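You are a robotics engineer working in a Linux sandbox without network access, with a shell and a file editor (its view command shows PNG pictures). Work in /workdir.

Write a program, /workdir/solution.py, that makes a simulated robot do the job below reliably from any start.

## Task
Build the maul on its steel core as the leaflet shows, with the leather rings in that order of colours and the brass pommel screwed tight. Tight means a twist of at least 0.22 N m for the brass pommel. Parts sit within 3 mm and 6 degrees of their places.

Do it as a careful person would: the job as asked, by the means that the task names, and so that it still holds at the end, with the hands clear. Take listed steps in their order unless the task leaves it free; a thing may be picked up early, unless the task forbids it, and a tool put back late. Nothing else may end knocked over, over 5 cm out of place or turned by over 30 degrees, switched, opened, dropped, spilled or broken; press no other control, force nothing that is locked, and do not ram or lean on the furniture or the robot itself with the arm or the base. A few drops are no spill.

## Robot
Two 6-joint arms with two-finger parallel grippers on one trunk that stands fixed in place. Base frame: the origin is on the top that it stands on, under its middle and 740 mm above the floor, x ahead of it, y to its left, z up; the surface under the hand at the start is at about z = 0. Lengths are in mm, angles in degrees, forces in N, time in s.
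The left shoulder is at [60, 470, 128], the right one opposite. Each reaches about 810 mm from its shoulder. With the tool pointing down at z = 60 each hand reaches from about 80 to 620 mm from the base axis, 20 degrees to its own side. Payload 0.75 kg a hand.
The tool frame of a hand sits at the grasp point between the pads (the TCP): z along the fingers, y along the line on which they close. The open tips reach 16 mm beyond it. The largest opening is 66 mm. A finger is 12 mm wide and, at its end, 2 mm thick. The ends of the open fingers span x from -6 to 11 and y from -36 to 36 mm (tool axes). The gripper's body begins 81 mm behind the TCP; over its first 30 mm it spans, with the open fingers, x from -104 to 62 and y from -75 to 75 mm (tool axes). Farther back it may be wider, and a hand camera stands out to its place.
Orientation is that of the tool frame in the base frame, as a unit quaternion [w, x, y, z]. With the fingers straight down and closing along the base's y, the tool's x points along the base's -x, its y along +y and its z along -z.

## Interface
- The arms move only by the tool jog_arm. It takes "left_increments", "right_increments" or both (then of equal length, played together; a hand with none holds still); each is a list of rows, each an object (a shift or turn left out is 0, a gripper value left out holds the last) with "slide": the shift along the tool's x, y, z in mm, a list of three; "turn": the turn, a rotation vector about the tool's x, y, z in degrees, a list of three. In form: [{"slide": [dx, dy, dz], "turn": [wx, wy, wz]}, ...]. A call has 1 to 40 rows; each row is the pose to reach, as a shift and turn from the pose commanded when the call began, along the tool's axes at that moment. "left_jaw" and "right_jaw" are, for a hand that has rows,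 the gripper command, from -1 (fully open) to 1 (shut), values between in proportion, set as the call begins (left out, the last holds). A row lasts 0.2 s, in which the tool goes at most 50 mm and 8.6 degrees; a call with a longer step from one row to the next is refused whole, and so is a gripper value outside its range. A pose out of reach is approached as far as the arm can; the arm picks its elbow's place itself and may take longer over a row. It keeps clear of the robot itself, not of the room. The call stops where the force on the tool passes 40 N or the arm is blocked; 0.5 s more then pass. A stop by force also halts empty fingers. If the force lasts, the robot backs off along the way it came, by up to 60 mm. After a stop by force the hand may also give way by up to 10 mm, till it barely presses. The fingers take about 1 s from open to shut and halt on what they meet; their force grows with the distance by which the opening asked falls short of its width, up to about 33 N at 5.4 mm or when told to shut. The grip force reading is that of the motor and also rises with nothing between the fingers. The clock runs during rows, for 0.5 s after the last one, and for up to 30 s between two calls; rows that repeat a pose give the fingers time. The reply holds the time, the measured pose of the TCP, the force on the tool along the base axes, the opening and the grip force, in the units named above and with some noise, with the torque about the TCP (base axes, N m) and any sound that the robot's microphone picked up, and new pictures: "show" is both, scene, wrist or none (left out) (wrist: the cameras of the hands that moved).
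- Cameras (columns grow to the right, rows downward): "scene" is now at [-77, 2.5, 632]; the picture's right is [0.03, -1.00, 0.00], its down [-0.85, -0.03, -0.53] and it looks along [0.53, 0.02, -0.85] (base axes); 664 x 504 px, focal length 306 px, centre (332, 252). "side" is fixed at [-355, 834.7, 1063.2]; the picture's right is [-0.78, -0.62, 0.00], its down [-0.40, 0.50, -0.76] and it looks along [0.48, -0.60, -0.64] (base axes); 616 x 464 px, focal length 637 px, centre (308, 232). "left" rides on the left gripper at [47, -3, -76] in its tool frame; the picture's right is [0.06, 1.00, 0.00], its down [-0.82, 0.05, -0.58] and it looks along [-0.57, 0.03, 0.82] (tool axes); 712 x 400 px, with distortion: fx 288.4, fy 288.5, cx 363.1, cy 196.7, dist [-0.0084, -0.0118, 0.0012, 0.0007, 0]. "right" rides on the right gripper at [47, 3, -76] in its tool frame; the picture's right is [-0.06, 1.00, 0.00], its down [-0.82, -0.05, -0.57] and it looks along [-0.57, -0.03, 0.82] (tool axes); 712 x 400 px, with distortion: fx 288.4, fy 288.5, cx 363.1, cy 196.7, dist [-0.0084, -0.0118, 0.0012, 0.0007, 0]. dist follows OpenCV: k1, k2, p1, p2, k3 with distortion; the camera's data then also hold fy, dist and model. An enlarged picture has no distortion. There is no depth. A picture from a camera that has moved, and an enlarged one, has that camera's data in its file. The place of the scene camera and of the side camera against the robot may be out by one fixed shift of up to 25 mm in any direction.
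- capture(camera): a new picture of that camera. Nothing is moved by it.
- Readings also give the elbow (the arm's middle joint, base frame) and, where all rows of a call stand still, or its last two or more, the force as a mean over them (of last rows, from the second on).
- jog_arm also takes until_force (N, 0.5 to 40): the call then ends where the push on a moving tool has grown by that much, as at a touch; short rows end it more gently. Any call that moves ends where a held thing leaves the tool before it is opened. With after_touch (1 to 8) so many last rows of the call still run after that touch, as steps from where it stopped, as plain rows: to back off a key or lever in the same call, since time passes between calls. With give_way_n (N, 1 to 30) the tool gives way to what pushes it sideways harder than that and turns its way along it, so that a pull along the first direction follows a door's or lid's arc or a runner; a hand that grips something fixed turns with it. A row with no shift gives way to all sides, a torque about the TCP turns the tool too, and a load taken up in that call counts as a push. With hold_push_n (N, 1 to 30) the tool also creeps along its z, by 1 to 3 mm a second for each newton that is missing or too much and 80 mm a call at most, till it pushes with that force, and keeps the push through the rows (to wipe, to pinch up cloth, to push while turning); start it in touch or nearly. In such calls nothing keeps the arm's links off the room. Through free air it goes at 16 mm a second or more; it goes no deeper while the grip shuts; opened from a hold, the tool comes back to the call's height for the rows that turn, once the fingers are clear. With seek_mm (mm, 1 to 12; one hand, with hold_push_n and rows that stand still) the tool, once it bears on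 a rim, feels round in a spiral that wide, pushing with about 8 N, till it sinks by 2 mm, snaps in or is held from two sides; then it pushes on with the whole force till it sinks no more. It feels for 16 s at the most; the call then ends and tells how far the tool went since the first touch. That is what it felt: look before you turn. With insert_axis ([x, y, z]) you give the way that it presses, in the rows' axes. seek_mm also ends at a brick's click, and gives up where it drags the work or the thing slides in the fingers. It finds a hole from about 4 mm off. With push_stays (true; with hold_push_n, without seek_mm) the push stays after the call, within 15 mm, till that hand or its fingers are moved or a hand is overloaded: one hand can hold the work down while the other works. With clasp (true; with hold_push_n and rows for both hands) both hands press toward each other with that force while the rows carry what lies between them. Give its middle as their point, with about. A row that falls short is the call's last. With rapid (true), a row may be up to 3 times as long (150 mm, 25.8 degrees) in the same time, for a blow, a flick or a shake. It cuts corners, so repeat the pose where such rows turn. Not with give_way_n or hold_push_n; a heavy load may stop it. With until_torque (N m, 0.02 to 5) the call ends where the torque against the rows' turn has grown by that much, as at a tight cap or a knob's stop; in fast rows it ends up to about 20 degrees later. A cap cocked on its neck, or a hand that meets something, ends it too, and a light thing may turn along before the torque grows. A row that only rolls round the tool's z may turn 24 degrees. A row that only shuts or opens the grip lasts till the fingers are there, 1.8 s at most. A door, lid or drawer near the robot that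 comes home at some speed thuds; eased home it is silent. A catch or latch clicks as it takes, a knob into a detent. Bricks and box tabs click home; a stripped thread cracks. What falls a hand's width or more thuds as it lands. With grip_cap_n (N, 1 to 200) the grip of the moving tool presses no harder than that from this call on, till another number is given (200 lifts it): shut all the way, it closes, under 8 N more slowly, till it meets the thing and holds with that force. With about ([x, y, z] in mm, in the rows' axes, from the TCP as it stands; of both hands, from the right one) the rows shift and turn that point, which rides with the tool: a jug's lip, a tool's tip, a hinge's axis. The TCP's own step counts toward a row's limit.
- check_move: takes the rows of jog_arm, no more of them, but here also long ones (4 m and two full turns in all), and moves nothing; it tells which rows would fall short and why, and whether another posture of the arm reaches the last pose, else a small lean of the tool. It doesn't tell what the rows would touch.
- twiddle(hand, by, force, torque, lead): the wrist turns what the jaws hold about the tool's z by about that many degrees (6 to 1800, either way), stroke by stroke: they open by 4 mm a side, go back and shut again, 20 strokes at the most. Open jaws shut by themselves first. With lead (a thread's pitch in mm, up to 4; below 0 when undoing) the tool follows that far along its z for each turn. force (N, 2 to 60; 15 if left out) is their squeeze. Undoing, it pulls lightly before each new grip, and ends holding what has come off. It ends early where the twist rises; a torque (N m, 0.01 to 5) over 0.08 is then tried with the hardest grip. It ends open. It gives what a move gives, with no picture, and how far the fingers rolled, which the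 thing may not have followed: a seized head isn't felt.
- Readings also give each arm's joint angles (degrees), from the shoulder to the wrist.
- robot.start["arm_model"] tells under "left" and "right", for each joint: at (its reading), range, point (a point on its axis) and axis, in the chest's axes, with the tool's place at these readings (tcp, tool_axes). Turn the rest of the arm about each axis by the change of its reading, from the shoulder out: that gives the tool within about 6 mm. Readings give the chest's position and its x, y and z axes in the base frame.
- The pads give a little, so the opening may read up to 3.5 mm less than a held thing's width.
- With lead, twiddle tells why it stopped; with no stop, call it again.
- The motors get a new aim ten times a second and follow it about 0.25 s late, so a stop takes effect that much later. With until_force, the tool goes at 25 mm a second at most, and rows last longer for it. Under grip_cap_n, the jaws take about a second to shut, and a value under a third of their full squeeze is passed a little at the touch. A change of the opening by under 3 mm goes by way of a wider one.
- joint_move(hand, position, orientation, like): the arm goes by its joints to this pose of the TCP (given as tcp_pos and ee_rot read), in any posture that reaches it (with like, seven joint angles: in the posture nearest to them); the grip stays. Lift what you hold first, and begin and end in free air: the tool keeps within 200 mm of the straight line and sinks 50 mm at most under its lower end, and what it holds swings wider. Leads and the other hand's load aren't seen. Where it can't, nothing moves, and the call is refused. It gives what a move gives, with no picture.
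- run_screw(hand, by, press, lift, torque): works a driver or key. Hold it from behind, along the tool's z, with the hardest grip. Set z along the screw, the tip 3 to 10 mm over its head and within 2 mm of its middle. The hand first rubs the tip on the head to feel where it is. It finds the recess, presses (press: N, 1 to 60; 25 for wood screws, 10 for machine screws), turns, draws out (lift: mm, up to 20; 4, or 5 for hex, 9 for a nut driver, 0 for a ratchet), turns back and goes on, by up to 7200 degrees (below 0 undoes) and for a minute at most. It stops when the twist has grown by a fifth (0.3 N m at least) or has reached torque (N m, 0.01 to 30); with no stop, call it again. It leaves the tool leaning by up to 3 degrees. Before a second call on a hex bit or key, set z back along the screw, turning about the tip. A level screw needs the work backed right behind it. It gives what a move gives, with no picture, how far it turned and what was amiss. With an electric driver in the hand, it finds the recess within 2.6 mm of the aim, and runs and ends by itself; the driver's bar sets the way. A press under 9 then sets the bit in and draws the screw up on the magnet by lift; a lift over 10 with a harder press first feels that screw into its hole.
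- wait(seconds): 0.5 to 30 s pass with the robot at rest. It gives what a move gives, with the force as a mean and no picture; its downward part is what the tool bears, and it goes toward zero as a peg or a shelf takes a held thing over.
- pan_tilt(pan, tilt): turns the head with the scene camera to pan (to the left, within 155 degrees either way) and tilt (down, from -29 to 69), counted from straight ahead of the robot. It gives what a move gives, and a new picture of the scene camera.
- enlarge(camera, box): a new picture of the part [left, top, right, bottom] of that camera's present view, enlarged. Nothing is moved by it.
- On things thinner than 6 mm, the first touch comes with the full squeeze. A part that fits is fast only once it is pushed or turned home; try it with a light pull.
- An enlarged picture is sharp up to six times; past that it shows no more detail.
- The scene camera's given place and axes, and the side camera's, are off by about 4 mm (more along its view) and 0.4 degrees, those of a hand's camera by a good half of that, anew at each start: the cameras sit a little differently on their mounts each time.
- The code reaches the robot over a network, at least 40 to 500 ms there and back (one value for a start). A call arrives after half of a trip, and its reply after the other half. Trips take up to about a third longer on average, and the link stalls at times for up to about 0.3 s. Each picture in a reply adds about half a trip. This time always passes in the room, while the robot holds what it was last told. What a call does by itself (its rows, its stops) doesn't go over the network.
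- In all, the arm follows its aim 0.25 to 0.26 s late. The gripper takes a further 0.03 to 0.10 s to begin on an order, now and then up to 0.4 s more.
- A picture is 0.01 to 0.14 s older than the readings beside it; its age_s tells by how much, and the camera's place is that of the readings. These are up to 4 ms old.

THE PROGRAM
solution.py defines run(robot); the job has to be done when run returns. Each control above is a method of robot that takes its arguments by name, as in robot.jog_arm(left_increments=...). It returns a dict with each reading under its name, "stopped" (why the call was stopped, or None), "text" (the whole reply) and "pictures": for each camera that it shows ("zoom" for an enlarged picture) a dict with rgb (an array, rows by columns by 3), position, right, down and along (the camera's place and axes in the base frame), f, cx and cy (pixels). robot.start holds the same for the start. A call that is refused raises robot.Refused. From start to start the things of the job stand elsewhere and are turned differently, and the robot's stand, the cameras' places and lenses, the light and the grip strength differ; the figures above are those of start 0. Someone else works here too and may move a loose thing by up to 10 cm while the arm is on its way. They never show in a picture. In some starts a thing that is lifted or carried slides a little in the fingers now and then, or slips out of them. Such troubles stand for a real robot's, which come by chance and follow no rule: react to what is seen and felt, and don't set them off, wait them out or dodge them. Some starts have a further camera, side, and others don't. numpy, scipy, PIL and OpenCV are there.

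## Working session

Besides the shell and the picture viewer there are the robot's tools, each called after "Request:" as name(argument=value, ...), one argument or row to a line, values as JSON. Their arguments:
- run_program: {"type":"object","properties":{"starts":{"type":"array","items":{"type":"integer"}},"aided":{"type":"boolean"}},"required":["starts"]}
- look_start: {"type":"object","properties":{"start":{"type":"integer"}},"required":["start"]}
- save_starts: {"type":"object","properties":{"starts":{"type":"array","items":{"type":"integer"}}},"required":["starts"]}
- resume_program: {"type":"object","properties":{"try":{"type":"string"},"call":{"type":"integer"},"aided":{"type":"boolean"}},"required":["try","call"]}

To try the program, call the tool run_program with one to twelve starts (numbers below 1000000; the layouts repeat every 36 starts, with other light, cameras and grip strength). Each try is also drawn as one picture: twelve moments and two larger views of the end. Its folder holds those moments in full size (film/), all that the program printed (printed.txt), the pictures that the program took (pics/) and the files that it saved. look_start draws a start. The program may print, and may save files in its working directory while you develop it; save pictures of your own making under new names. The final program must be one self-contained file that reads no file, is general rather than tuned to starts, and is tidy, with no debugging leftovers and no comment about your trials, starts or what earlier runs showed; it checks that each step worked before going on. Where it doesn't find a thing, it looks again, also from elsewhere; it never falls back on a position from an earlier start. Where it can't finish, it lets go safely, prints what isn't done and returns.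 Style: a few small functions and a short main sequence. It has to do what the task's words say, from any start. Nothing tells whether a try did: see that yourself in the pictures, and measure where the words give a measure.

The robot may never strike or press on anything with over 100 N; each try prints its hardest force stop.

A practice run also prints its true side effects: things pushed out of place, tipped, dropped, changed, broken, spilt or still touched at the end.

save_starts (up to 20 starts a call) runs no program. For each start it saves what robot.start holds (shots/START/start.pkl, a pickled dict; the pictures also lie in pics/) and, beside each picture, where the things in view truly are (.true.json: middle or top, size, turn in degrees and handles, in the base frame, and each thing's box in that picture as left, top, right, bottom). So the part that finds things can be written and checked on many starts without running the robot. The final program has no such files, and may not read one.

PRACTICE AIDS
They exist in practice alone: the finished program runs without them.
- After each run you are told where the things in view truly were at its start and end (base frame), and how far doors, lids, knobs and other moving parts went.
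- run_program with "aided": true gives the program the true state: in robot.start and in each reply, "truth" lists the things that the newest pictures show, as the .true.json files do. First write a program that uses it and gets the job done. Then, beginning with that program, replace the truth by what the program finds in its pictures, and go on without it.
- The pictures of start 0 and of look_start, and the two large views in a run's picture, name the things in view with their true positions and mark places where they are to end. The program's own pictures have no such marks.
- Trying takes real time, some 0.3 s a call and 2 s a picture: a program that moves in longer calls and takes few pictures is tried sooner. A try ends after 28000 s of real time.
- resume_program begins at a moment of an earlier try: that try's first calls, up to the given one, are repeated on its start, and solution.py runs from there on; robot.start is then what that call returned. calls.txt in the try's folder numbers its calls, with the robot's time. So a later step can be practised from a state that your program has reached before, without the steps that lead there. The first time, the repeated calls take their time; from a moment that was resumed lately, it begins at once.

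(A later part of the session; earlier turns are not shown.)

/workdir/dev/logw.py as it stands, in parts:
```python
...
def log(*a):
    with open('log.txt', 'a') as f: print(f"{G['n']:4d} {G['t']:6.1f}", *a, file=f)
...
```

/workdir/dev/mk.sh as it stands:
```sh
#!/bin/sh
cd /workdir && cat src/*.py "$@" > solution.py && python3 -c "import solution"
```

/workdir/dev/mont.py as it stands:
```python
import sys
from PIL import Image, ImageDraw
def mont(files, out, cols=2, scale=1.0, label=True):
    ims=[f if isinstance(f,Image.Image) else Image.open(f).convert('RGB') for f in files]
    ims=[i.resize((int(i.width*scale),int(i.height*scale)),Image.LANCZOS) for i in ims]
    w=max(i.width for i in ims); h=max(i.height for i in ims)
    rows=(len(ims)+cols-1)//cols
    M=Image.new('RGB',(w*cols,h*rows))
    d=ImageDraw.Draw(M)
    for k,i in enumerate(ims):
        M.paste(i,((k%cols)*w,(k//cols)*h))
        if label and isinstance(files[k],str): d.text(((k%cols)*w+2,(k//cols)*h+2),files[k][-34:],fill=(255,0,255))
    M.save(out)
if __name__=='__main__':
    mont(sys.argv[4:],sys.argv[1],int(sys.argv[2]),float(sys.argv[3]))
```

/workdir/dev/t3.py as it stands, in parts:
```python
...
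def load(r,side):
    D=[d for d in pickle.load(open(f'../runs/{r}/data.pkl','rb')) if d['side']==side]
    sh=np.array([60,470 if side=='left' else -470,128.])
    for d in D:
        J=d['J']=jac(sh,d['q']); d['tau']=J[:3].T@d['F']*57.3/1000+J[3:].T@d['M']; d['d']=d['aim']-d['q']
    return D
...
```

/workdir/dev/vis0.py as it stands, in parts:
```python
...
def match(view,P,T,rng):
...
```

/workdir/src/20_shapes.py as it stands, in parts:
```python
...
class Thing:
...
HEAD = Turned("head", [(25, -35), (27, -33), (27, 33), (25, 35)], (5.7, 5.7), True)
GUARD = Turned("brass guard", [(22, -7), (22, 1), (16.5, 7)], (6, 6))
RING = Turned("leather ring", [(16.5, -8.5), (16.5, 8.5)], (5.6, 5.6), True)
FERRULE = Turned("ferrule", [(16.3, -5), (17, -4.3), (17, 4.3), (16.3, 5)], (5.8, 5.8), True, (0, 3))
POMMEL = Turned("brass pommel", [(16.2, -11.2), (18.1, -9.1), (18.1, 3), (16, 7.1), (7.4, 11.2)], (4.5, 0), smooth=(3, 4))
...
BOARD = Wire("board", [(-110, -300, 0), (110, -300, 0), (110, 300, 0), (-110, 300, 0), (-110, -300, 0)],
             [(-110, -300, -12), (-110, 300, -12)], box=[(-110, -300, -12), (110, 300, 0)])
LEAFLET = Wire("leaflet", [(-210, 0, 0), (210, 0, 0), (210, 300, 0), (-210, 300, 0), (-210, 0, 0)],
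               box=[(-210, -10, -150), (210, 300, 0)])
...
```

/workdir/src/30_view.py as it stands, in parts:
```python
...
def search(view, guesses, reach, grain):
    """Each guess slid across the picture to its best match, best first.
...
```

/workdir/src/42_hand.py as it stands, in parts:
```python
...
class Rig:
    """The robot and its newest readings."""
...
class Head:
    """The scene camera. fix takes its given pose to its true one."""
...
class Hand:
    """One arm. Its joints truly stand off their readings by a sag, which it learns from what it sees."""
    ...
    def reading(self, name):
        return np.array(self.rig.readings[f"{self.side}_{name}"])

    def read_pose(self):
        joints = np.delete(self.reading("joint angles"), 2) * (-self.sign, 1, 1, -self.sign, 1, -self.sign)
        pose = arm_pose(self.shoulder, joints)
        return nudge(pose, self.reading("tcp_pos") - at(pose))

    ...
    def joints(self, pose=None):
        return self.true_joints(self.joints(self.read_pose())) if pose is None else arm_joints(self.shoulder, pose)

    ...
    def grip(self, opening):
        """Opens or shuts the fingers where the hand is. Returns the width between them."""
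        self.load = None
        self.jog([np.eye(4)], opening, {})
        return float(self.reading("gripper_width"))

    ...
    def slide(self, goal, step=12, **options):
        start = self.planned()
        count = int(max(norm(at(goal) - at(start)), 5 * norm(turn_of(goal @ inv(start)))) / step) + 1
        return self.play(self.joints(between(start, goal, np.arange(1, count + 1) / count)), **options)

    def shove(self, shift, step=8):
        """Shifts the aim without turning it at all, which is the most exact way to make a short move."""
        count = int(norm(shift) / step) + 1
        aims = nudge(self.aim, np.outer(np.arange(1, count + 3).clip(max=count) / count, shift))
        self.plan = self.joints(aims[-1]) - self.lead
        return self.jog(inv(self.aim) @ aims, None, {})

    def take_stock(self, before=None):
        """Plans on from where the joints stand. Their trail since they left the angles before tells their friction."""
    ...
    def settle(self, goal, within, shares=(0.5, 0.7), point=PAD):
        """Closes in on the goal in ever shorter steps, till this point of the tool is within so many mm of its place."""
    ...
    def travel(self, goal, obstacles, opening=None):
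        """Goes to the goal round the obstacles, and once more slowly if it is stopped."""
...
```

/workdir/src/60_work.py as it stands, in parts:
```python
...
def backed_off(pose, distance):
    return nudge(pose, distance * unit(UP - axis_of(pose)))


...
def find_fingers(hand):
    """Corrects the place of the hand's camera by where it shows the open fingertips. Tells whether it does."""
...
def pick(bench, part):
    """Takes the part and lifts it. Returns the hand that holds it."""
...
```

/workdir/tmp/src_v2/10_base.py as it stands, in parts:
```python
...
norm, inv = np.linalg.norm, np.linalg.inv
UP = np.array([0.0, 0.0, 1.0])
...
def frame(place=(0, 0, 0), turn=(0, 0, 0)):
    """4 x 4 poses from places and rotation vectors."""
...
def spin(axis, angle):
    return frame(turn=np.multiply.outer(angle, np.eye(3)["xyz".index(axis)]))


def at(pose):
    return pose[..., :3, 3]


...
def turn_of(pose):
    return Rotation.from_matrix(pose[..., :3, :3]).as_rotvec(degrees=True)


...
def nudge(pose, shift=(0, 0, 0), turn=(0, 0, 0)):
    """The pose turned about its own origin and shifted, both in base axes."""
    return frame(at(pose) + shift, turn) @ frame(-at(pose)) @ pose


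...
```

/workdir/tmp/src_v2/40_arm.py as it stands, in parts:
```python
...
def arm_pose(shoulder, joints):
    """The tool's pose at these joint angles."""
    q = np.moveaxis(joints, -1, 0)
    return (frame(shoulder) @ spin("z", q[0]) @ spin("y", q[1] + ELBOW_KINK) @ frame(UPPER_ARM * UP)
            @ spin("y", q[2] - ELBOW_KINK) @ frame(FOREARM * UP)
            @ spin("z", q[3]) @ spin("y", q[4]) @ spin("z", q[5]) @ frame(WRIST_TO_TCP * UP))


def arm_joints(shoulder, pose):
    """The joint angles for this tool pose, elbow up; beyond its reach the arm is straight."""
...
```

View /workdir/tmp/m.png

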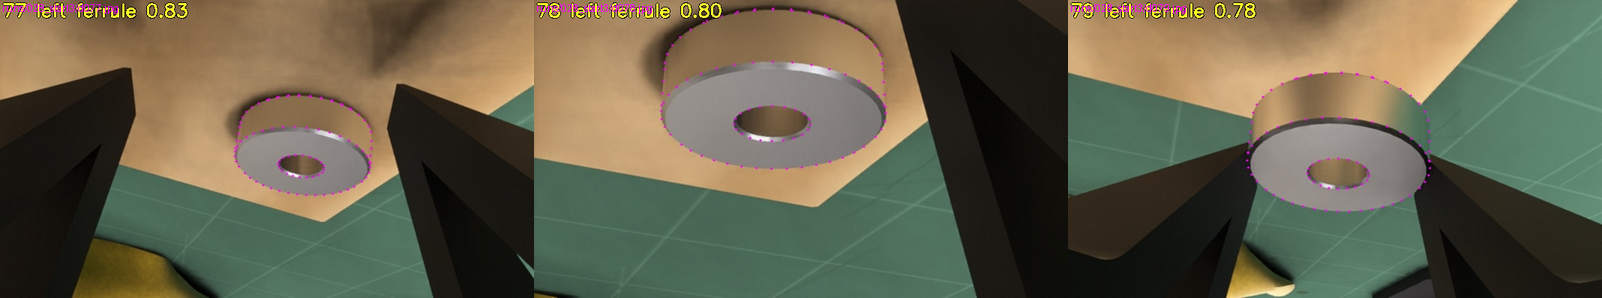

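```bash
cd /workdir/dev && cat > q1.py <<'EOF'
exec(open('dv.py').read())
import re
L=open('../runs/028_start3/log.txt').read().splitlines(); goal=None
arr=lambda s:np.array(s.split(),float)
for l in L:
    m=re.search(r'=====.* (left|right) \[(.*?)\]',l)
    if m: side=m[1]; sh=np.array([60,470 if side=='left' else -470,128]); goal=backed_off(arm_pose(sh,arr(m[2])),45)
    m=re.search(r'learn_sag \w+ \[(.*?)\] \[(.*?)\]',l)
    if m and goal is not None:
        p=arm_pose(sh,arr(m[1])); print(l[:12],side,arr(m[1]),arr(m[1])-arm_joints(sh,goal),at(p)-at(goal),turn_of(p@inv(goal)),arr(m[2])); goal=None
EOF
python3 q1.py; grep -n "settle left" ../runs/028_start3/log.txt | head -40 | cut -c1-80 | paste - - ; ls ../runs/028_start3/pics | head -5; cat ../runs/028_start3/pics/$(ls ../runs/028_start3/pics | grep json | sed -n 50p) | head -c 600
```

```text
  44   98.2  left [-37.  -2. 122. -33.  34.  55.] [ 0.7 -0.1 -0.8  0.9  0.9 -1.6] [4.5 2.8 3.7] [0.  0.4 1.1] [ 0.6  1.1 -0.7 -0.7  1.7 -1.7]
  79  167.7  right [ 62.  28.  88. -11.  98. 163.] [ 0.5  0.9  0.2 -1.2  0.  -1.1] [ 0.3 -1.4 -5.1] [-1.3  0.1  1.9] [-1.5  0.1 -0.3  0.9  2.1  1. ]
 111  230.0  right [  37.   14.  111.   15.   87. -158.] [-1.  -0.5  0.  -1.1  0.6 -0.7] [ 4.3 -7.3  2.6] [-0.3 -0.3  0.4] [-1.3  0.1 -0.6  1.2  2.2  1.6]
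 145  287.2  left [-50.  43.  59.  15.  57. -35.] [-0.5  0.8 -1.3  0.6  0.5  1.2] [-0.3 -4.8 -0.4] [ 0.9 -0.6 -1.6] [ 1.1  0.6 -0.9 -0.2  1.9 -0.9]
 192  362.3  left [-71.  21.  99.  24.  30. -38.] [-0.4  0.2  1.1 -0.1 -0.   1. ] [-5.3  4.3 -9.1] [ 1.6  0.1 -1.1] [ 1.3  0.5 -0.8 -0.2  2.8 -0.8]
 229  421.4  left [-39.  20. 102. -40.  31.  63.] [-1.   1.2  0.4 -6.1 -2.   6.3] [ -5.  -14.   -5.6] [-2.3 -0.7 -1.8] [ 0.5  1.2 -1.4 -0.6  2.4 -2.1]
 271  487.4  right [38. 25. 94.  4. 26. -6.] [ 0.1  0.4 -0.7  0.6  0.2 -0.6] [ 0.9  2.8 -0.3] [0.2 0.1 0.3] [-1.2  0.8 -1.   1.3  1.4  1.5]
 306  546.7  right [ 76.  37.  71. -32.  51.  61.] [ 0.9  0.2 -0.8  0.2  0.8 -0.9] [-8.4  4.5  2.1] [-0.5 -0.2  1.2] [-1.5  0.3 -0.6  1.2  2.   1.3]
 339  604.0  left [ -53.   23.  100.   13.   82. -169.] [ -1.4   1.4   2.8   2.3 -12.1  -5. ] [ 12.6 -17.2 -35. ] [-5.  -7.8 -0.4] [ 1.4  0.4 -1.   0.8  3.1 -0.6]
 472  814.9  left [ -51.   25.   90.   11.   95. -163.] [ 0.6  0.1 -2.1  0.3 -1.  -0. ] [11.8 -7.7  3.6] [-2.2 -2.   0.3] [ 1.5  0.  -0.6  0.6  2.7 -1.1]
 571  970.8  left [ -51.   25.   92.   11.   97. -163.] [-0.4  0.1 -0.1  0.3  1.  -0. ] [-2.7  0.7  1.5] [ 1.   0.4 -0.3] [ 1.2  0.5 -1.2  1.   3.3 -0.7]
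 663 1126.6  left [ -51.   26.   91.   11.   97. -162.] [-0.4  1.1 -1.1  0.3  1.   1. ] [-0.1 -2.7 -1.7] [ 0.8  0.9 -1.2] [ 1.2  0.8 -1.5  1.   3.7 -0.4]
 732 1235.4  left [ -51.   26.   91.   11.   97. -162.] [-0.4  1.   0.1  0.2 -0.   1. ] [-1.9 -0.4 -6. ] [ 0.8  1.  -1.3] [ 1.1  1.  -1.7  1.1  3.9 -0.2]
26:  46  102.0   settle left True [ 0.4 -0.2 -4. ] 0.2	29:  50  106.6   settle left True [-0.3 -0.  -0.3] 0.4
34:  57  119.2   settle left True [ 0.6 -1.   1.1] 3.2	40:  66  138.8   settle left True [ 0.6 -0.3 -1.9] 0.7
42:  71  148.2   settle left True [-1.  -1.3 -0.1] 0.3	107: 147  289.8   settle left True [ 0.9  1.2 -2.2] 0.3
110: 153  296.2   settle left False [ 0.2 -0.6  2.9] 0.6	115: 159  306.3   settle left True [ 0.1  0.9 -0.3] 1.3
121: 168  321.7   settle left True [ 0.5 -0.7 -2.1] 0.5	123: 172  328.0   settle left True [-0.1  1.3 -1.7] 0.2
129: 180  341.5   settle left True [-0.2 -0.5 -3.5] 0.3	131: 184  347.4   settle left True [ 0.4 -0.8 -1. ] 0.2
142: 195  366.5   settle left True [-1.  -0.  -0.1] 1.0	145: 200  372.0   settle left True [-0.5  0.2  0.3] 0.3
150: 207  382.1   settle left True [-0.4 -0.2 -0.1] 0.5	156: 214  395.9   settle left True [ 0.2 -0.2 -0.7] 0.5
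158: 221  405.3   settle left False [-1.3  0.6 -6.8] 3.2	169: 234  428.6   settle left True [ 1.  -2.1  3.5] 1.9
172: 240  435.2   settle left False [ 0.3 -0.9  3.5] 2.4	177: 247  446.4   settle left True [-0.5 -0.1 -0.7] 0.5
183: 256  462.4   settle left True [ 0.8 -0.2 -3.4] 0.4	185: 263  472.0   settle left True [-1.7  1.7 -5.6] 5.6
251: 341  607.8   settle left False [-32.5  40.7  18.2] 11.7	254: 347  615.3   settle left True [ 1.6 -2.8  0.5] 1.3
259: 356  631.9   settle left True [-0.1  0.7 -1.8] 0.6	265: 364  647.2   settle left True [ 0.1 -0.  -0.7] 0.0
267: 370  655.9   settle left True [0.7 0.8 2.3] 0.5	273: 378  669.7   settle left True [ 0.3 -0.4 -0.3] 0.6
275: 383  677.4   settle left True [ 0.2 -1.3 -0.7] 0.1	281: 391  690.8   settle left True [ 0.8 -0.8  2.8] 0.9
283: 395  697.2   settle left True [ 0.5  0.1 -0.4] 0.6	289: 403  710.4   settle left True [ 0.4 -0.9 -0.2] 0.1
291: 408  717.8   settle left True [ 0.2 -0.4  0.4] 0.3	297: 416  731.5   settle left True [ 0.4  0.4 -0.3] 0.2
299: 423  741.4   settle left True [ 0.   0.2 -4.2] 0.6	305: 431  755.0   settle left True [ 0.3 -0.2  0. ] 0.6
308: 437  770.1   settle left True [-0.5  0.2  0.9] 0.4	320: 474  817.7   settle left True [-1.4  1.6  0.4] 0.8
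323: 480  824.1   settle left True [-0.1  0.1 -0.4] 0.7	328: 488  839.3   settle left True [ 0.3 -0.6  2.1] 1.8
000_left.json
000_left.png
000_right.json
000_right.png
000_scene.json
{"position": [315.3, -243.2, 76.1], "right": [0.174, -0.9845, 0.0228], "down": [-0.375, -0.0448, 0.9259], "along": [-0.9106, -0.1696, -0.377], "f": 795.8, "cx": 369.4, "cy": 468.0, "age_s": 0.04}
```

```bash
cd /workdir/dev && cat > q2.py <<'EOF'
exec(open('dv.py').read())
import re
L=open('../runs/028_start3/log.txt').read().splitlines(); ref={}
for l in L:
    m=re.search(r'd(\d+) find_tip<sight_over_core (left|right)',l)
    if m and int(m[1])<125:
        d=pickle.load(open(f'../runs/028_start3/v{m[1]}.pkl','rb')); p=d[1]; k=(m[2],at(p)[0]>330); ref.setdefault(k,p)
        print(l[:12],k,at(p)-at(ref[k]),turn_of(p@inv(ref[k])))
EOF
python3 q2.py | sort -s -k3,4
```

```text
  95  199.2  ('left', np.False_) [0. 0. 0.] [-0. -0. -0.]
 129  259.5  ('left', np.False_) [-1.1  1.2 -0.9] [ 0.4  0.  -0.5]
 288  514.0  ('left', np.False_) [ -0.3  -5.9 -32.1] [-11.5  -9.2   0.2]
 324  574.4  ('left', np.False_) [ -0.8  -7.  -31.1] [-11.2  -9.    0.4]
  93  192.1  ('left', np.True_) [0. 0. 0.] [-0. -0. -0.]
 127  253.6  ('left', np.True_) [-1.1 -0.8  0.1] [ 0.   0.5 -0.2]
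 286  507.8  ('left', np.True_) [-10.   -5.9 -32.2] [-7.2 -4.4 -2.4]
 322  568.0  ('left', np.True_) [-11.1  -7.  -31.2] [-7.1 -4.2 -2.4]
  61  129.8  ('right', np.False_) [0. 0. 0.] [-0. -0.  0.]
 163  315.0  ('right', np.False_) [1.  0.7 0.5] [ 0.3 -0.1 -0.1]
 173  328.0  ('right', np.False_) [ 0.4 -0.5  0.7] [ 0.4 -0.1  0. ]
 211  391.1  ('right', np.False_) [ 0.5  0.5 -0.4] [ 0.5  0.  -0.2]
 251  455.3  ('right', np.False_) [-0.7  1.   1.4] [ 0.3 -0.  -0.2]
 360  641.3  ('right', np.False_) [ 4.   1.3 -1.1] [-0.3  0.4 -0.5]
 372  657.5  ('right', np.False_) [ 3.1  1.1 -0.8] [ 0.5 -0.2 -0.5]
 386  683.8  ('right', np.False_) [ 2.5  1.3 -1.4] [-0.3  0.3 -0.4]
 396  697.2  ('right', np.False_) [ 1.9 -0.1 -1. ] [-0.2  0.3 -0.2]
 411  724.3  ('right', np.False_) [ 4.1  1.1 -1.9] [-0.1  0.1 -0.5]
 424  741.4  ('right', np.False_) [ 2.9 -0.1 -1.3] [ 0.   0.2 -0.3]
 492  849.0  ('right', np.False_) [ 2.8  0.1 -2.1] [-0.2  0.4 -0.3]
 503  864.4  ('right', np.False_) [ 1.5 -1.1 -1.9] [-0.1  0.4 -0.1]
 519  893.6  ('right', np.False_) [ 3.   1.6 -0.4] [-0.3  0.4 -0.2]
 532  912.3  ('right', np.False_) [4.  0.4 0.5] [ 0.4 -0.4 -0.7]
  59  122.1  ('right', np.True_) [0. 0. 0.] [ 0. -0. -0.]
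 161  309.0  ('right', np.True_) [0.3 1.7 0.5] [ 0.3 -0.3 -0.1]
 175  334.4  ('right', np.True_) [-0.2 -1.7  0.5] [-0.5 -0.1 -0.3]
 209  384.8  ('right', np.True_) [-0.6 -1.1 -0.3] [ 0.1  0.1 -0. ]
 249  449.1  ('right', np.True_) [ 2.7 -0.5  1.8] [ 0.2 -0.6 -0.2]
 358  634.6  ('right', np.True_) [ 1.2 -0.2 -3.7] [ 0.1 -0.1 -0.1]
 374  663.8  ('right', np.True_) [ 3.4 -1.8 -2. ] [-1.1  0.6 -0.5]
 384  677.4  ('right', np.True_) [ 4.8 -1.4 -1.1] [-0.9  0.5 -0.5]
 398  703.3  ('right', np.True_) [ 2.2 -2.4 -2.9] [-1.   0.5 -0.3]
 409  717.8  ('right', np.True_) [ 4.3 -1.4 -2.5] [-0.8  0.4 -0.2]
 426  747.5  ('right', np.True_) [ 3.  -0.4 -2.2] [-0.9  0.5 -0.3]
 490  842.0  ('right', np.True_) [ 2.3 -1.2 -2.1] [-0.  -0.1 -0.2]
 505  870.8  ('right', np.True_) [ 2.6 -1.  -2.8] [-1.2  0.6 -0.5]
 517  886.9  ('right', np.True_) [ 3.5 -0.9 -3.1] [-1.1  0.7 -0.5]
```

```bash
cd /workdir && cat > dev/e8.py <<'EOF'

import re
def run(robot):
    rig=Rig(robot); h=Hand(rig,'left'); f=Rig.call
    def call(self,c,**k):
        r=f(self,c,**k)
        extra=[l for l in r['text'].splitlines() if not re.match(r'(t|left_\w+|right_\w+|left_joint angles|right_joint angles|chest \w+|head pan, tilt):',l)]
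        log(c,extra,r['left_tcp_pos'],r['left_wrist_force']); return r
    Rig.call=call
    def state(s): log('##',s,h.joints(h.aim)-h.joints(h.read_pose()),at(h.aim)-at(h.read_pose()))
    P=frame((300,380,70))@spin('z',-20)@spin('y',145)
    h.travel(P,[],30); state('there')
    h.slide(nudge(P,-45*UP)); state('low')
    for k in range(6): h.shove(-6*UP); state('shove')
    h.grip(50); state('opened')
    h.slide(P); state('back')
    h.slide(nudge(P,100*UP)); state('up')
    h.slide(nudge(P,-45*UP)); h.settle(nudge(P,-70*UP),1); state('settled')
    h.grip(66); state('opened')
    h.slide(P); state('back')
    h.slide(nudge(P,100*UP)); state('up')
    q=np.roll(Rotation.from_matrix(h.aim[:3,:3]).as_quat(),1)
    rig.call('joint_move',hand='left',position=at(h.aim).tolist(),orientation=q.tolist()); state('jm')
    h.slide(nudge(P,50*UP)); state('down')
    h.slide(nudge(P,50*UP,30*UP),until_torque=0.02); state('tq')
    h.slide(nudge(P,50*UP,-30*UP),until_torque=0.05); state('tq')
    h.slide(nudge(P,100*UP)); state('up')
EOF
dev/mk.sh dev/logw.py dev/e8.py
```

```text
(no output)
```

Request:
run_program(
  starts=[3],
  aided=true,
)

```text
start 3: the program ran to its end; ended at 48 s after 21 calls; force stops 6, the hardest at 54 N; side effects: none; picture: runs/029_start3/film.png
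truly, at the start (base frame, mm): maul head middle [345.0, 162.0, 47.0], turned 45.0 degrees; brass guard middle [254.0, -188.0, 19.0], turned 121.0 degrees; leather grip ring middle [228.0, -259.0, 9.0], turned -119.0 degrees; leather grip ring middle [492.0, 27.0, 9.0], turned -17.0 degrees; leather grip ring middle [281.0, -29.0, 21.0], turned 68.0 degrees; leather grip ring middle [428.0, 97.0, 21.0], turned -132.0 degrees; leather grip ring middle [507.0, -119.0, 9.0], turned 115.0 degrees; leather grip ring middle [298.0, 89.0, 21.0], turned 147.0 degrees; ferrule middle [283.0, 253.0, 17.0], turned -126.0 degrees; brass pommel middle [215.0, -59.0, 11.0], turned 9.0 degrees; maul core middle [360.0, 5.0, 122.0], turned -90.0 degrees; maul kit board middle [360.0, 5.0, 12.0], turned -90.0 degrees; leaflet middle [612.0, 288.0, 133.0], turned -92.0 degrees; polishing cloth middle [354.0, 483.0, 15.0], its own corners [[396.0, 429.0, 1.0], [434.0, 554.0, 1.0], [428.0, 555.0, 1.0], [255.0, 512.0, 1.0]], 36% lying open
truly, at the end (base frame, mm): maul head middle [345.0, 162.0, 47.0], turned 45.0 degrees; brass guard middle [254.0, -188.0, 19.0], turned 121.0 degrees; leather grip ring middle [228.0, -259.0, 9.0], turned -119.0 degrees; leather grip ring middle [492.0, 27.0, 9.0], turned -17.0 degrees; leather grip ring middle [281.0, -29.0, 21.0], turned 68.0 degrees; leather grip ring middle [428.0, 97.0, 21.0], turned -132.0 degrees; leather grip ring middle [507.0, -119.0, 9.0], turned 115.0 degrees; leather grip ring middle [298.0, 89.0, 21.0], turned 147.0 degrees; ferrule middle [283.0, 253.0, 17.0], turned -126.0 degrees; brass pommel middle [215.0, -59.0, 11.0], turned 9.0 degrees; polishing cloth middle [354.0, 484.0, 15.0], its own corners [[396.0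, 429.0, 1.0], [434.0, 554.0, 1.0], [428.0, 555.0, 1.0], [253.0, 515.0, 1.0]], 37% lying open; maul core middle [360.0, 5.0, 122.0], turned -90.0 degrees; maul kit board middle [360.0, 5.0, 12.0], turned -90.0 degrees; leaflet middle [612.0, 288.0, 133.0], turned -92.0 degrees
```

```bash
cd /workdir && cut -c1-520 runs/029_start3/log.txt
```

```text
   1    3.0 jog_arm ["left joints allow a turn about the tool's z of: [170.0, -180.0]"] [304.8, 379.0, 81.7] [12.5, -5.7, -1.3]
   1    3.0 ## there [-0.3  0.7  0.4  1.6 -2.  -1.7] [ 2.5 -1.3 -1.1]
   2    5.0    STOP stopped in row 5 (left hand): the force on the tool passed its limit at 50 N (the readings are from after the stop); the commanded pose is now the mea ['left']
   2    5.0 jog_arm ["left joints allow a turn about the tool's z of: [130.0, -130.0]", 'stops so far: 1, the hardest at 50 N', 'stopped in row 5 (left hand): the force on the tool passed its limit at 50 N (the readings are from after the stop); the commanded pose is now the measured one'] [288.4, 392.6, 25.6] [0.9, -3.6, 7.0]
   2    5.0 ## low [0. 0. 0. 0. 0. 0.] [0. 0. 0.]
   3    6.1    STOP stopped in row 3 (left hand): the force on the tool passed its limit at 51 N (the readings are from after the stop); the commanded pose is now the mea ['left']
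   3    6.1 jog_arm ['left_mean force: [-18.44, -1.26, 29.2]', 'right_mean force: [2.89, 1.92, 2.17]', "left joints allow a turn about the tool's z of: [130.0, -130.0]", 'stops so far: 2, the hardest at 51 N', 'stopped in row 3 (left hand): the force on the tool passed its limit at 51 N (the readings are from after the stop); the commanded pose is now the measured one'] [289.0, 391.0, 25.3] [-7.4, 0.0, 8.9]
   3    6.1 ## shove [0. 0. 0. 0. 0. 0.] [0. 0. 0.]
   4    7.4 jog_arm ['left_mean force: [-19.33, -3.51, 24.81]', 'right_mean force: [2.12, 2.04, 2.04]', "left joints allow a turn about the tool's z of: [130.0, -130.0]", 'stops so far: 2, the hardest at 51 N'] [292.3, 391.1, 25.8] [-19.5, -4.1, 22.7]
   4    7.4 ## shove [-0.6  1.4  0.3  5.  -0.3 -5.4] [-3.3 -0.1 -6.5]
   5    8.4    STOP stopped in row 2 (left hand): the force on the tool passed its limit at 47 N (the readings are from after the stop); the commanded pose is now the mea ['left']
   5    8.4 jog_arm ["left joints allow a turn about the tool's z of: [130.0, -130.0]", 'stops so far: 3, the hardest at 51 N', 'stopped in row 2 (left hand): the force on the tool passed its limit at 47 N (the readings are from after the stop); the commanded pose is now the measured one'] [292.3, 390.3, 25.6] [-2.4, 0.5, 3.8]
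   5    8.4 ## shove [0. 0. 0. 0. 0. 0.] [0. 0. 0.]
   6    9.7    STOP stopped in row 3 (left hand): the force on the tool passed its limit at 40 N (the readings are from after the stop); the commanded pose is now the mea ['left']
   6    9.7 jog_arm ['left_mean force: [-16.54, -5.4, 15.38]', 'right_mean force: [1.73, 2.26, 2.33]', "left joints allow a turn about the tool's z of: [140.0, -140.0]", 'stops so far: 4, the hardest at 51 N', 'stopped in row 3 (left hand): the force on the tool passed its limit at 40 N (the readings are from after the stop); the commanded pose is now the measured one'] [294.8, 389.6, 25.1] [1.2, -2.7, 2.9]
   6    9.7 ## shove [0. 0. 0. 0. 0. 0.] [0. 0. 0.]
   7   11.0 jog_arm ['left_mean force: [-12.3, -3.38, 6.75]', 'right_mean force: [1.68, 1.77, 1.7]', "left joints allow a turn about the tool's z of: [140.0, -120.0]", 'stops so far: 4, the hardest at 51 N'] [296.0, 389.3, 21.7] [-8.6, -2.1, 5.2]
   7   11.0 ## shove [ 0.   0.6  0.2  5.1 -0.2 -4.9] [-1.2  0.3 -2.6]
   8   12.0 jog_arm ["left hand out of reach, approached as far as the arm can: row 1 (row 1: the arm can't take that pose from this posture; short by 4.0 mm and 0.0 degrees)", "left joints allow a turn about the tool's z of: [140.0, -110.0]", 'stops so far: 4, the hardest at 51 N'] [295.8, 389.0, 20.0] [-11.2, -1.6, 5.4]
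   8   12.0 ## shove [ -0.1   2.    0.4  36.3   0.1 -36.4] [-1.   0.6 -6.9]
   9   13.0 jog_arm ['left_mean force: [-4.88, 4.5, 5.44]', 'right_mean force: [1.47, 0.96, 1.49]', "left joints allow a turn about the tool's z of: [140.0, -110.0]", 'stops so far: 4, the hardest at 51 N'] [297.1, 393.1, 20.1] [-2.6, 7.0, 4.3]
   9   13.0   grip left 50 48.3
   9   13.0 ## opened [ -0.9   2.1   0.4  36.4  -0.1 -37.3] [-2.3 -3.5 -7. ]
  10   14.9 jog_arm ["left joints allow a turn about the tool's z of: [180.0, -170.0]", 'stops so far: 4, the hardest at 51 N'] [310.8, 375.6, 85.4] [5.5, -1.6, -12.7]
  10   14.9 ## back [ 0.3 -0.1  0.4 -0.6 -2.1  0.8] [ 3.4 -1.   2.7]
  11   17.4 jog_arm ["left joints allow a turn about the tool's z of: [170.0, -170.0]", 'stops so far: 4, the hardest at 51 N'] [310.6, 378.9, 183.9] [5.0, 0.4, -9.9]
  11   17.4 ## up [-0.5 -0.7  0.1  0.7 -0.8 -0.7] [ 0.9 -1.2  4.8]
  12   20.9    STOP stopped in row 13 (left hand): the force on the tool passed its limit at 50 N (the readings are from after the stop); the commanded pose is now the me ['left']
  12   20.9 jog_arm ["left joints allow a turn about the tool's z of: [130.0, -130.0]", 'stops so far: 5, the hardest at 51 N', 'stopped in row 13 (left hand): the force on the tool passed its limit at 50 N (the readings are from after the stop); the commanded pose is now the measured one'] [290.1, 392.3, 25.9] [0.3, -3.2, 7.1]
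  13   22.0    STOP stopped in row 3 (left hand): the force on the tool passed its limit at 54 N (the readings are from after the stop); the commanded pose is now the mea ['left']
  13   22.0 jog_arm ["left joints allow a turn about the tool's z of: [130.0, -130.0]", 'stops so far: 6, the hardest at 54 N', 'stopped in row 3 (left hand): the force on the tool passed its limit at 54 N (the readings are from after the stop); the commanded pose is now the measured one'] [290.8, 394.1, 26.1] [1.1, -0.8, 4.2]
  13   22.0   settle left False [ 15.3 -19.5 -21.7] 7.7
  13   22.0 ## settled [0. 0. 0. 0. 0. 0.] [0. 0. 0.]
  14   23.0 jog_arm ['left_mean force: [-2.98, 4.14, 5.47]', 'right_mean force: [0.53, 0.57, 0.46]', "left joints allow a turn about the tool's z of: [130.0, -130.0]", 'stops so far: 6, the hardest at 54 N'] [291.5, 396.6, 26.4] [-2.5, 6.0, 5.5]
  14   23.0   grip left 66 64.9
  14   23.0 ## opened [-0.2  0.1 -0.  -2.4 -0.2  2. ] [-0.7 -2.5 -0.3]
  15   24.7 jog_arm ["left joints allow a turn about the tool's z of: [180.0, -170.0]", 'stops so far: 6, the hardest at 54 N'] [308.9, 374.5, 78.4] [3.6, 0.2, -12.9]
  15   24.7 ## back [ 0.9 -1.  -1.1 -5.   0.7  5.5] [ 4.8 -1.1  9.7]
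  16   27.1 jog_arm ["left joints allow a turn about the tool's z of: [180.0, -170.0]", 'stops so far: 6, the hardest at 54 N'] [309.1, 377.2, 180.0] [3.8, -3.4, -8.9]
  16   27.1 ## up [ 0.2 -0.5 -1.  -0.4  0.4  0.2] [ 1.9 -0.6  8.7]
  17   28.0 joint_move ['stops so far: 6, the hardest at 54 N'] [308.5, 377.2, 180.9] [-2.1, 0.3, -7.7]
  17   28.0 ## jm [ 0.3 -0.4 -0.8 -0.5 -0.1  0.4] [ 2.5 -0.6  7.8]
  18   29.7 jog_arm ["left joints allow a turn about the tool's z of: [180.0, -170.0]", 'stops so far: 6, the hardest at 54 N'] [309.1, 377.0, 126.1] [-1.2, 1.9, 7.2]
  18   29.7 ## down [ 0.3  0.5  0.2 -0.7 -0.6  0.8] [ 0.7 -0.1 -2.3]
  19   35.7 jog_arm ["left joints allow a turn about the tool's z of: [250.0, -100.0]", 'stops so far: 6, the hardest at 54 N'] [306.3, 368.5, 121.2] [-5.6, 9.0, -3.4]
  19   35.7 ## tq [-0.2  0.4 -1.1  0.1  0.6 -0.1] [ 3.  -2.5  4.3]
  20   44.6 jog_arm ["left joints allow a turn about the tool's z of: [100.0, -240.0]", 'stops so far: 6, the hardest at 54 N'] [310.6, 387.4, 118.0] [-10.7, -1.3, -2.8]
  20   44.6 ## tq [ 0.4  0.  -0.7 -0.6  0.3  0.6] [3.3 0.  4.3]
  21   47.8 jog_arm ["left joints allow a turn about the tool's z of: [180.0, -170.0]", 'stops so far: 6, the hardest at 54 N'] [310.6, 378.5, 177.7] [4.8, -0.3, -9.4]
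  21   47.8 ## up [-0.4 -1.2 -0.8  0.6  0.2 -0.9] [ 0.8 -1.1 11. ]
```

```bash
cd /workdir && awk '($1>=214 && $1<=240) || ($1>=256 && $1<=268){printf "%s:%.1f%s  ", $1, $2-p, ($4=="enlarge"?"e":"")} {p=$2}' runs/028_start3/calls.txt; echo; awk '($1>=214 && $1<=245)|| ($1>=256 && $1<=268)' runs/028_start3/log.txt | cut -c1-180
```

```text
214:1.3  215:1.6  216:1.5  217:1.4  218:1.2  219:1.3  220:1.2  221:1.2  222:2.5  223:2.0  224:3.0  225:4.3  226:0.1e  227:0.7e  228:3.5  229:0.2e  230:1.5  231:1.5  232:1.2  233:1.3  234:1.5  235:0.1e  236:1.4  237:1.2  238:1.2  239:1.5  240:1.2  256:1.3  257:1.8  258:1.5  259:1.0  260:1.4  261:1.5  262:1.2  263:1.2  264:1.9  265:2.1  266:2.9  267:4.2  268:0.1e  
 214  395.9   settle left True [ 0.2 -0.2 -0.7] 0.5
 215  397.5   enter True [  0.4   1.1 -14.7] [ 12.2 -17.9   4.5]
 221  405.3   settle left False [-1.3  0.6 -6.8] 3.2
 221  405.3   thread [ 1.6 -1.   8.4] [ 7.  -8.3 23.7]
 222  407.8   grip left 51.0 51.5
 225  417.1   stand_back ok
 226  417.1      d052 shows_stacked<<genexpr> scene leather ring 0.73 exp [361.    5.2 150.5] off [ 3.2 -1.4 -3.6] 0.3 true [360.   4. 151.] tilt 0 core tilt 0 0.4s
 226  417.1   check_stack True 5 core tilt 0
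 227  417.1   survey head 96 5 {5: ([430, 97, 20], 0, 2.3), 6: ([508, -119, 8], 0, 2.2), 7: ([299, 89, 20], 0, 2.0), 8: ([284, 254, 17], 0, 2.0), 9: ([215, -60, 11], 0, 1.1)}
 227  417.1   next_part ok
 227  417.1   plan_grasp ===== 5 leather ring left [-39.  25. 101. -39.  28.  62.] lean 35
 229  421.4      d053 sight_part<pick left leather ring 0.77 exp [429.6  97.1  20.5] off [-0.4  2.4 -2.8] 1.0 true [428.  97.  21.] tilt 0 core tilt 0 0.3s
 229  421.4   learn_sag left [-39.  20. 102. -40.  31.  63.] [ 0.5  1.2 -1.4 -0.6  2.4 -2.1]
 234  428.6   settle left True [ 1.  -2.1  3.5] 1.9
 235  428.6      d054 sight_part<pick left leather ring 0.72 exp [429.6  97.1  20.5] off [ 0.2 -0.   0.4] 1.2 true [428.  97.  21.] tilt 0 core tilt 0 0.3s
 235  428.6   learn_sag left [-38.  23. 101. -37.  33.  61.] [ 0.5  1.3 -1.6 -0.4  2.7 -2.3]
 240  435.2   settle left False [ 0.3 -0.9  3.5] 2.4
 241  436.6   grip left 0 31.8
 243  438.1      d055 sight_part<check_load left leather ring 0.71 exp [421.9 107.3  61.6] off [-0.9  1.5 -0.5] 0.8 true [419. 108.  61.] tilt 2 core tilt 0 0.2s
 243  438.1   check_load [11.3 -0.3 14.6] [-33.9  -0.6 -46.2]
 243  438.1   pick ok
 256  462.4   settle left True [ 0.8 -0.2 -3.4] 0.4
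 257  464.2   enter True [ -0.1  -0.2 -26.8] [-3.5  4.5 -0.1]
 263  472.0   settle left True [-1.7  1.7 -5.6] 5.6
 263  472.0   thread [ 2.2 -2.3  7.4] [ 8.4 -8.8 27.7]
 264  473.9   grip left 51.0 50.7
 267  483.1   stand_back ok
 268  483.1      d060 shows_stacked<<genexpr> scene leather ring 0.72 exp [361.    5.2 167.5] off [ 1.3 -1.2 -1.3] 0.1 true [360.   5. 168.] tilt 0 core tilt 0 0.3s
 268  483.1   check_stack True 6 core tilt 0
```

```bash
cd /workdir && cat > dev/tb.py <<'EOF'

SHP={'maul head':HEAD,'brass guard':GUARD,'leather grip ring':RING,'ferrule':FERRULE,'brass pommel':POMMEL}
class TB(Bench):
    def __init__(self,robot):
        self.rig=Rig(robot); self.hands=[Hand(self.rig,s) for s in('left','right')]; tr=robot.start['truth']
        c=[t for t in tr if t['name']=='maul core'][0]['centre']; self.tip=np.array([c[0],c[1],231.]); self.stack=[]; self.finds=[]
        self.P=dict(enumerate(Thing(SHP[t['name']],frame(t['centre'])) for t in tr if t['name'] in SHP)); self.head=Head(self.rig)
        self.board=Thing(BOARD,frame((*self.tip[:2],12))); l=[t for t in tr if t['name']=='leaflet'][0]
        self.leaflet=Thing(LEAFLET,frame((*l['centre'][:2],0))@spin('z',l['yaw'])@frame((0,-96,0))@spin('x',63.2))
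    def loose(s): return s.P
    def forget(s,p): s.P={k:v for k,v in s.P.items() if v is not p}
EOF
cat > dev/e8.py <<'EOF'

import re
def run(robot):
    b=TB(robot); f=Rig.call
    def call(self,c,**k):
        r=f(self,c,**k)
        extra=[l for l in r['text'].splitlines() if not re.match(r'(t|left_[\w ]+|right_[\w ]+|chest \w+|head pan, tilt|\w+ joints allow.*):',l)]
        if c!='enlarge' and extra: log(c,extra)
        return r
    Rig.call=call
    for h in b.hands: find_fingers(h)
    h=pick(b,b.P[7])
    def state(s): log('##',s,h.joints(h.aim)-h.joints(h.read_pose()),at(h.aim)-at(h.read_pose()),h.reading('tcp_pos'),h.reading('wrist_force'))
    P=h.source
    for depth in (2,6,12):
        h.settle(P,1); state('down')
        h.shove(-depth*UP,2); state(f'press {depth}')
        h.grip(51); state('opened')
        h.slide(backed_off(P,45)); state('back'); h.slide(backed_off(P,100)); state('up'); h.slide(backed_off(P,30)); state('down')
        h.take_stock(); h.settle(P,1); h.grip(0); h.slide(backed_off(P,30))
EOF
dev/mk.sh dev/logw.py dev/tb.py dev/e8.py
```

```text
(no output)
```

Request:
run_program(
  starts=[3],
  aided=true,
)

```text
start 3: the program ran to its end; ended at 73 s after 55 calls; force stops 0; side effects: maul ring6 is still touched; picture: runs/030_start3/film.png
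truly, at the start (base frame, mm): maul head middle [345.0, 162.0, 47.0], turned 45.0 degrees; brass guard middle [254.0, -188.0, 19.0], turned 121.0 degrees; leather grip ring middle [228.0, -259.0, 9.0], turned -119.0 degrees; leather grip ring middle [492.0, 27.0, 9.0], turned -17.0 degrees; leather grip ring middle [281.0, -29.0, 21.0], turned 68.0 degrees; leather grip ring middle [428.0, 97.0, 21.0], turned -132.0 degrees; leather grip ring middle [507.0, -119.0, 9.0], turned 115.0 degrees; leather grip ring middle [298.0, 89.0, 21.0], turned 147.0 degrees; ferrule middle [283.0, 253.0, 17.0], turned -126.0 degrees; brass pommel middle [215.0, -59.0, 11.0], turned 9.0 degrees; maul core middle [360.0, 5.0, 122.0], turned -90.0 degrees; maul kit board middle [360.0, 5.0, 12.0], turned -90.0 degrees; leaflet middle [612.0, 288.0, 133.0], turned -92.0 degrees; polishing cloth middle [354.0, 483.0, 15.0], its own corners [[396.0, 429.0, 1.0], [434.0, 554.0, 1.0], [428.0, 555.0, 1.0], [255.0, 512.0, 1.0]], 36% lying open
truly, at the end (base frame, mm): maul head middle [344.0, 164.0, 47.0], turned 45.0 degrees; brass guard middle [253.0, -186.0, 19.0], turned 121.0 degrees; leather grip ring middle [228.0, -259.0, 9.0], turned -119.0 degrees; leather grip ring middle [492.0, 27.0, 9.0], turned -17.0 degrees; leather grip ring middle [280.0, -27.0, 21.0], turned 68.0 degrees; leather grip ring middle [427.0, 99.0, 21.0], turned -132.0 degrees; leather grip ring middle [507.0, -119.0, 9.0], turned 115.0 degrees; leather grip ring middle [292.0, 82.0, 41.0], turned 148.0 degrees; ferrule middle [282.0, 255.0, 17.0], turned -126.0 degrees; brass pommel middle [215.0, -59.0, 11.0], turned 9.0 degrees; maul core middle [359.0, 7.0, 122.0], turned -90.0 degrees; maul kit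 board middle [359.0, 7.0, 12.0], turned -90.0 degrees; leaflet middle [612.0, 288.0, 133.0], turned -92.0 degrees; polishing cloth middle [354.0, 483.0, 15.0], its own corners [[396.0, 429.0, 1.0], [434.0, 554.0, 1.0], [428.0, 555.0, 1.0], [255.0, 512.0, 1.0]], 36% lying open
```

```bash
cd /workdir && cut -c1-420 runs/030_start3/log.txt | tail -n +8
```

```text
   7    8.7   learn_sag left [ -71.   36.   76.   29.   88. -127.] [ 0.8 -0.1 -0.4  1.3  2.6  0.6]
  10   12.8   settle left True [-0.2  1.1  0. ] 0.1
  11   14.1   grip left 0 31.6
  13   15.5      d003 sight_part<check_load left leather ring 0.77 exp [289.6  80.8  54.3] off [ 0.7 -1.6  2.3] 0.4 true [290.  80.  56.] tilt 1 core tilt 0 0.3s
  13   15.5   check_load [10.8 -0.7 15.7] [-33.1   0.3 -46.8]
  13   15.5   pick ok
  16   19.9   settle left True [ 0.1 -0.2  1. ] 0.4
  16   19.9 ## down [ 0.3  0.6 -0.   0.  -0.4 -0.3] [ 1.8  0.7 -5.3] [289.8  77.9  25.9] [ 0.  -2.7  5.5]
  17   21.4 ## press 2 [ 0.3  0.7  0.1 -0.1 -0.6 -0.4] [ 1.6  0.8 -6.6] [290.   77.8  25.2] [-1.4 -3.9  8. ]
  18   22.6   grip left 51 50.6
  18   22.6 ## opened [ 0.   0.7 -0.1  0.1 -0.5 -0.3] [ 0.7 -0.6 -5.7] [290.9  79.2  24.3] [ 1.  -3.7  4. ]
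  19   24.1 ## back [ 0.  -1.6 -1.1 -0.3 -0.1  0.2] [ 1.3 -6.5 16.2] [281.9  69.5  61.7] [ 0.3  0.4 -9.2]
  20   25.7 ## up [ 0.1 -2.1 -0.3 -0.1 -0.4  0.3] [ 1.2 -2.6 17.9] [271.7  53.7 112.8] [ 0.8  0.2 -7.1]
  21   27.6 ## down [ 0.3  0.7  0.3  0.  -0.9 -0.4] [ 2.2  0.6 -7.3] [284.2  70.4  57.5] [-0.2 -3.   4.8]
  24   31.1   settle left True [ 0.4 -0.5  0.6] 0.1
  25   32.3   grip left 0 31.6
  29   37.2   settle left True [-0.3  0.7 -0.5] 0.2
  29   37.2 ## down [ 0.1  0.7  0.1  0.3 -0.5 -0.4] [ 1.8  0.3 -5.5] [290.3  77.   27.4] [ 0.3 -2.5  5. ]
  30   39.0 ## press 6 [ 0.1  1.1  0.1  0.1 -0.7 -0.5] [ 1.   0.6 -9.1] [291.1  76.7  25. ] [-0.8 -3.   9.5]
  31   40.1   grip left 51 50.4
  31   40.1 ## opened [ 0.2  0.8  0.1 -0.4 -0.5 -0.1] [ 0.1  1.4 -8. ] [292.   75.9  23.9] [ 1.4 -7.5  8.2]
  32   41.7 ## back [-0.1 -1.8 -0.7  0.  -0.1 -0.1] [ 1.  -5.6 16.9] [282.2  68.7  60.5] [-0.3  0.2 -8.7]
  33   43.4 ## up [ 0.  -1.8 -0.5  0.3 -0.3  0.1] [ 1.9 -2.8 16.5] [271.9  54.2 114.3] [ 0.   0.6 -7.7]
  34   45.2 ## down [ 0.1  0.7  0.3  0.3 -0.8 -0.3] [ 1.6  0.2 -7. ] [284.8  70.6  56.8] [-0.5 -2.2  4.6]
  39   51.0   settle left True [-0.6 -0.9  0.8] 0.4
  40   52.2   grip left 0 31.5
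  45   58.4   settle left True [-0.2 -0.1  0.1] 0.4
  45   58.4 ## down [ 0.1  0.7  0.   0.1 -0.5 -0.3] [ 0.7  0.  -6.1] [290.2  77.8  26.8] [-0.5 -3.   4.5]
  46   60.8 ## press 12 [ 0.2  1.7  0.3 -0.3 -1.4 -0.9] [ -0.3   1.  -16.8] [291.2  76.8  25.5] [-0.5 -2.1 18.2]
  47   61.9   grip left 51 50.9
  47   61.9 ## opened [ 0.2  1.6  0.2 -1.1 -0.6 -0.3] [ -2.8   2.4 -15.6] [293.7  75.4  24.3] [ 1.  -0.3 13.1]
  48   63.5 ## back [-0.  -1.4 -1.3 -0.3  0.3  0.2] [ 1.  -6.2 15.9] [281.4  68.8  61.2] [-0.6  0.2 -8.7]
  49   65.3 ## up [-0.  -1.5 -0.9  0.1 -0.1 -0.1] [ 0.9 -3.7 15.4] [271.9  54.5 114.9] [ 0.2  2.6 -7.5]
  50   67.1 ## down [ 0.2  0.8  0.2  0.2 -0.6 -0.2] [ 1.6  0.9 -7.2] [284.   69.6  55.8] [ 0.  -3.1  5.9]
  53   70.8   settle left True [0.1 0.7 0.1] 0.2
  54   72.1   grip left 0 31.6
```

```bash
cd /workdir && sed -i 's/for depth in (2,6,12)/for depth in (17,25)/' dev/e8.py && dev/mk.sh dev/logw.py dev/tb.py dev/e8.py
```

```text
(no output)
```

Request:
run_program(
  starts=[3],
  aided=true,
)

```text
start 3: the program ran to its end; ended at 54 s after 39 calls; force stops 0; side effects: maul ring6 is still touched; picture: runs/031_start3/film.png
truly, at the start (base frame, mm): maul head middle [345.0, 162.0, 47.0], turned 45.0 degrees; brass guard middle [254.0, -188.0, 19.0], turned 121.0 degrees; leather grip ring middle [228.0, -259.0, 9.0], turned -119.0 degrees; leather grip ring middle [492.0, 27.0, 9.0], turned -17.0 degrees; leather grip ring middle [281.0, -29.0, 21.0], turned 68.0 degrees; leather grip ring middle [428.0, 97.0, 21.0], turned -132.0 degrees; leather grip ring middle [507.0, -119.0, 9.0], turned 115.0 degrees; leather grip ring middle [298.0, 89.0, 21.0], turned 147.0 degrees; ferrule middle [283.0, 253.0,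 17.0], turned -126.0 degrees; brass pommel middle [215.0, -59.0, 11.0], turned 9.0 degrees; maul core middle [360.0, 5.0, 122.0], turned -90.0 degrees; maul kit board middle [360.0, 5.0, 12.0], turned -90.0 degrees; leaflet middle [612.0, 288.0, 133.0], turned -92.0 degrees; polishing cloth middle [354.0, 483.0, 15.0], its own corners [[396.0, 429.0, 1.0], [434.0, 554.0, 1.0], [428.0, 555.0, 1.0], [255.0, 512.0, 1.0]], 36% lying open
truly, at the end (base frame, mm): maul head middle [345.0, 162.0, 47.0], turned 45.0 degrees; brass guard middle [254.0, -188.0, 19.0], turned 121.0 degrees; leather grip ring middle [228.0, -259.0, 9.0], turned -119.0 degrees; leather grip ring middle [492.0, 27.0, 9.0], turned -17.0 degrees; leather grip ring middle [281.0, -29.0, 21.0], turned 68.0 degrees; leather grip ring middle [428.0, 97.0, 21.0], turned -132.0 degrees; leather grip ring middle [507.0, -119.0, 9.0], turned 115.0 degrees; leather grip ring middle [293.0, 81.0, 44.0], turned 152.0 degrees; ferrule middle [283.0, 253.0, 17.0], turned -126.0 degrees; brass pommel middle [215.0, -59.0, 11.0], turned 9.0 degrees; maul core middle [360.0, 5.0, 122.0], turned -90.0 degrees; maul kit board middle [360.0, 5.0, 12.0], turned -90.0 degrees; leaflet middle [612.0, 288.0, 133.0], turned -92.0 degrees; polishing cloth middle [354.0, 483.0, 15.0], its own corners [[396.0, 429.0, 1.0], [434.0, 554.0, 1.0], [428.0, 555.0, 1.0], [255.0, 512.0, 1.0]], 36% lying open
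```

```bash
cd /workdir && cut -c1-520 runs/031_start3/log.txt | tail -n +14
```

```text
  16   19.7   settle left True [-0.  -0.2  0.2] 0.0
  16   19.7 ## down [ 0.1  0.7  0.1  0.2 -0.6 -0.5] [ 1.4  0.3 -5.8] [289.8  78.3  26.5] [ 0.6 -3.   6.5]
  17   22.6 ## press 17 [ 0.3  2.2  0.4 -0.6 -1.6 -0.9] [ -0.9   1.9 -21.3] [292.1  76.7  25. ] [-2.6 -2.2 22.6]
  18   23.6   grip left 51 49.7
  18   23.6 ## opened [ 0.2  2.1  0.4 -1.5 -0.5 -0.7] [ -4.5   5.3 -20.8] [295.7  73.3  24.5] [ 2.1 -8.  17.5]
  19   25.4 ## back [-0.1 -1.9 -0.6 -0.2 -0.1  0.2] [ 0.5 -5.2 17. ] [281.8  67.9  62.2] [ 0.5  1.1 -8.8]
  20   27.1 ## up [ 0.1 -1.9 -0.9  0.3  0.1  0.3] [ 2.2 -2.7 19.2] [270.7  53.9 113.3] [ 0.  -0.2 -8.9]
  21   28.9 ## down [ 0.1  0.7  0.2  0.3 -0.8 -0.4] [ 2.   0.1 -6.8] [283.9  70.9  56.3] [ 0.9 -3.4  5.5]
  24   32.2   settle left True [ 0.3 -0.4  0.2] 0.1
  25   33.4   grip left 0 31.6
  29   38.4   settle left True [-0.4  0.1 -0.1] 0.3
  29   38.4 ## down [ 0.2  0.7 -0.1  0.2 -0.5 -0.4] [ 1.9 -0.1 -5.1] [290.2  78.   26.8] [-0.4 -1.1  5.2]
  30   42.0 ## press 25 [ 0.2  2.9  0.4 -0.8 -1.7 -0.9] [ -2.5   3.  -27.5] [294.6  74.9  24.2] [-4.3  1.9 25.5]
  31   43.1   grip left 51 50.2
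  31   43.1 ## opened [ 0.2  2.9  0.5 -2.  -0.4 -0.9] [ -7.1   7.5 -27.8] [299.2  70.4  24.5] [ 3.2 -8.  22.8]
  32   44.9 ## back [ 0.  -2.  -0.7 -0.3 -0.3  0.4] [ 0.9 -5.7 17.5] [281.9  67.8  61.4] [-0.3  0.3 -8.8]
  33   46.5 ## up [ 0.1 -1.9 -0.6  0.2 -0.5  0.2] [ 2.6 -3.1 17.3] [270.7  53.7 114.9] [ 0.2  0.1 -7.9]
  34   48.4 ## down [ 0.2  0.9 -0.1  0.1 -0.6 -0.5] [ 2.1 -0.4 -7. ] [284.2  71.   57.2] [-0.5 -2.2  4.7]
  37   51.7   settle left True [-0.4 -0.3  0.1] 0.3
  38   52.9   grip left 0 31.2
```

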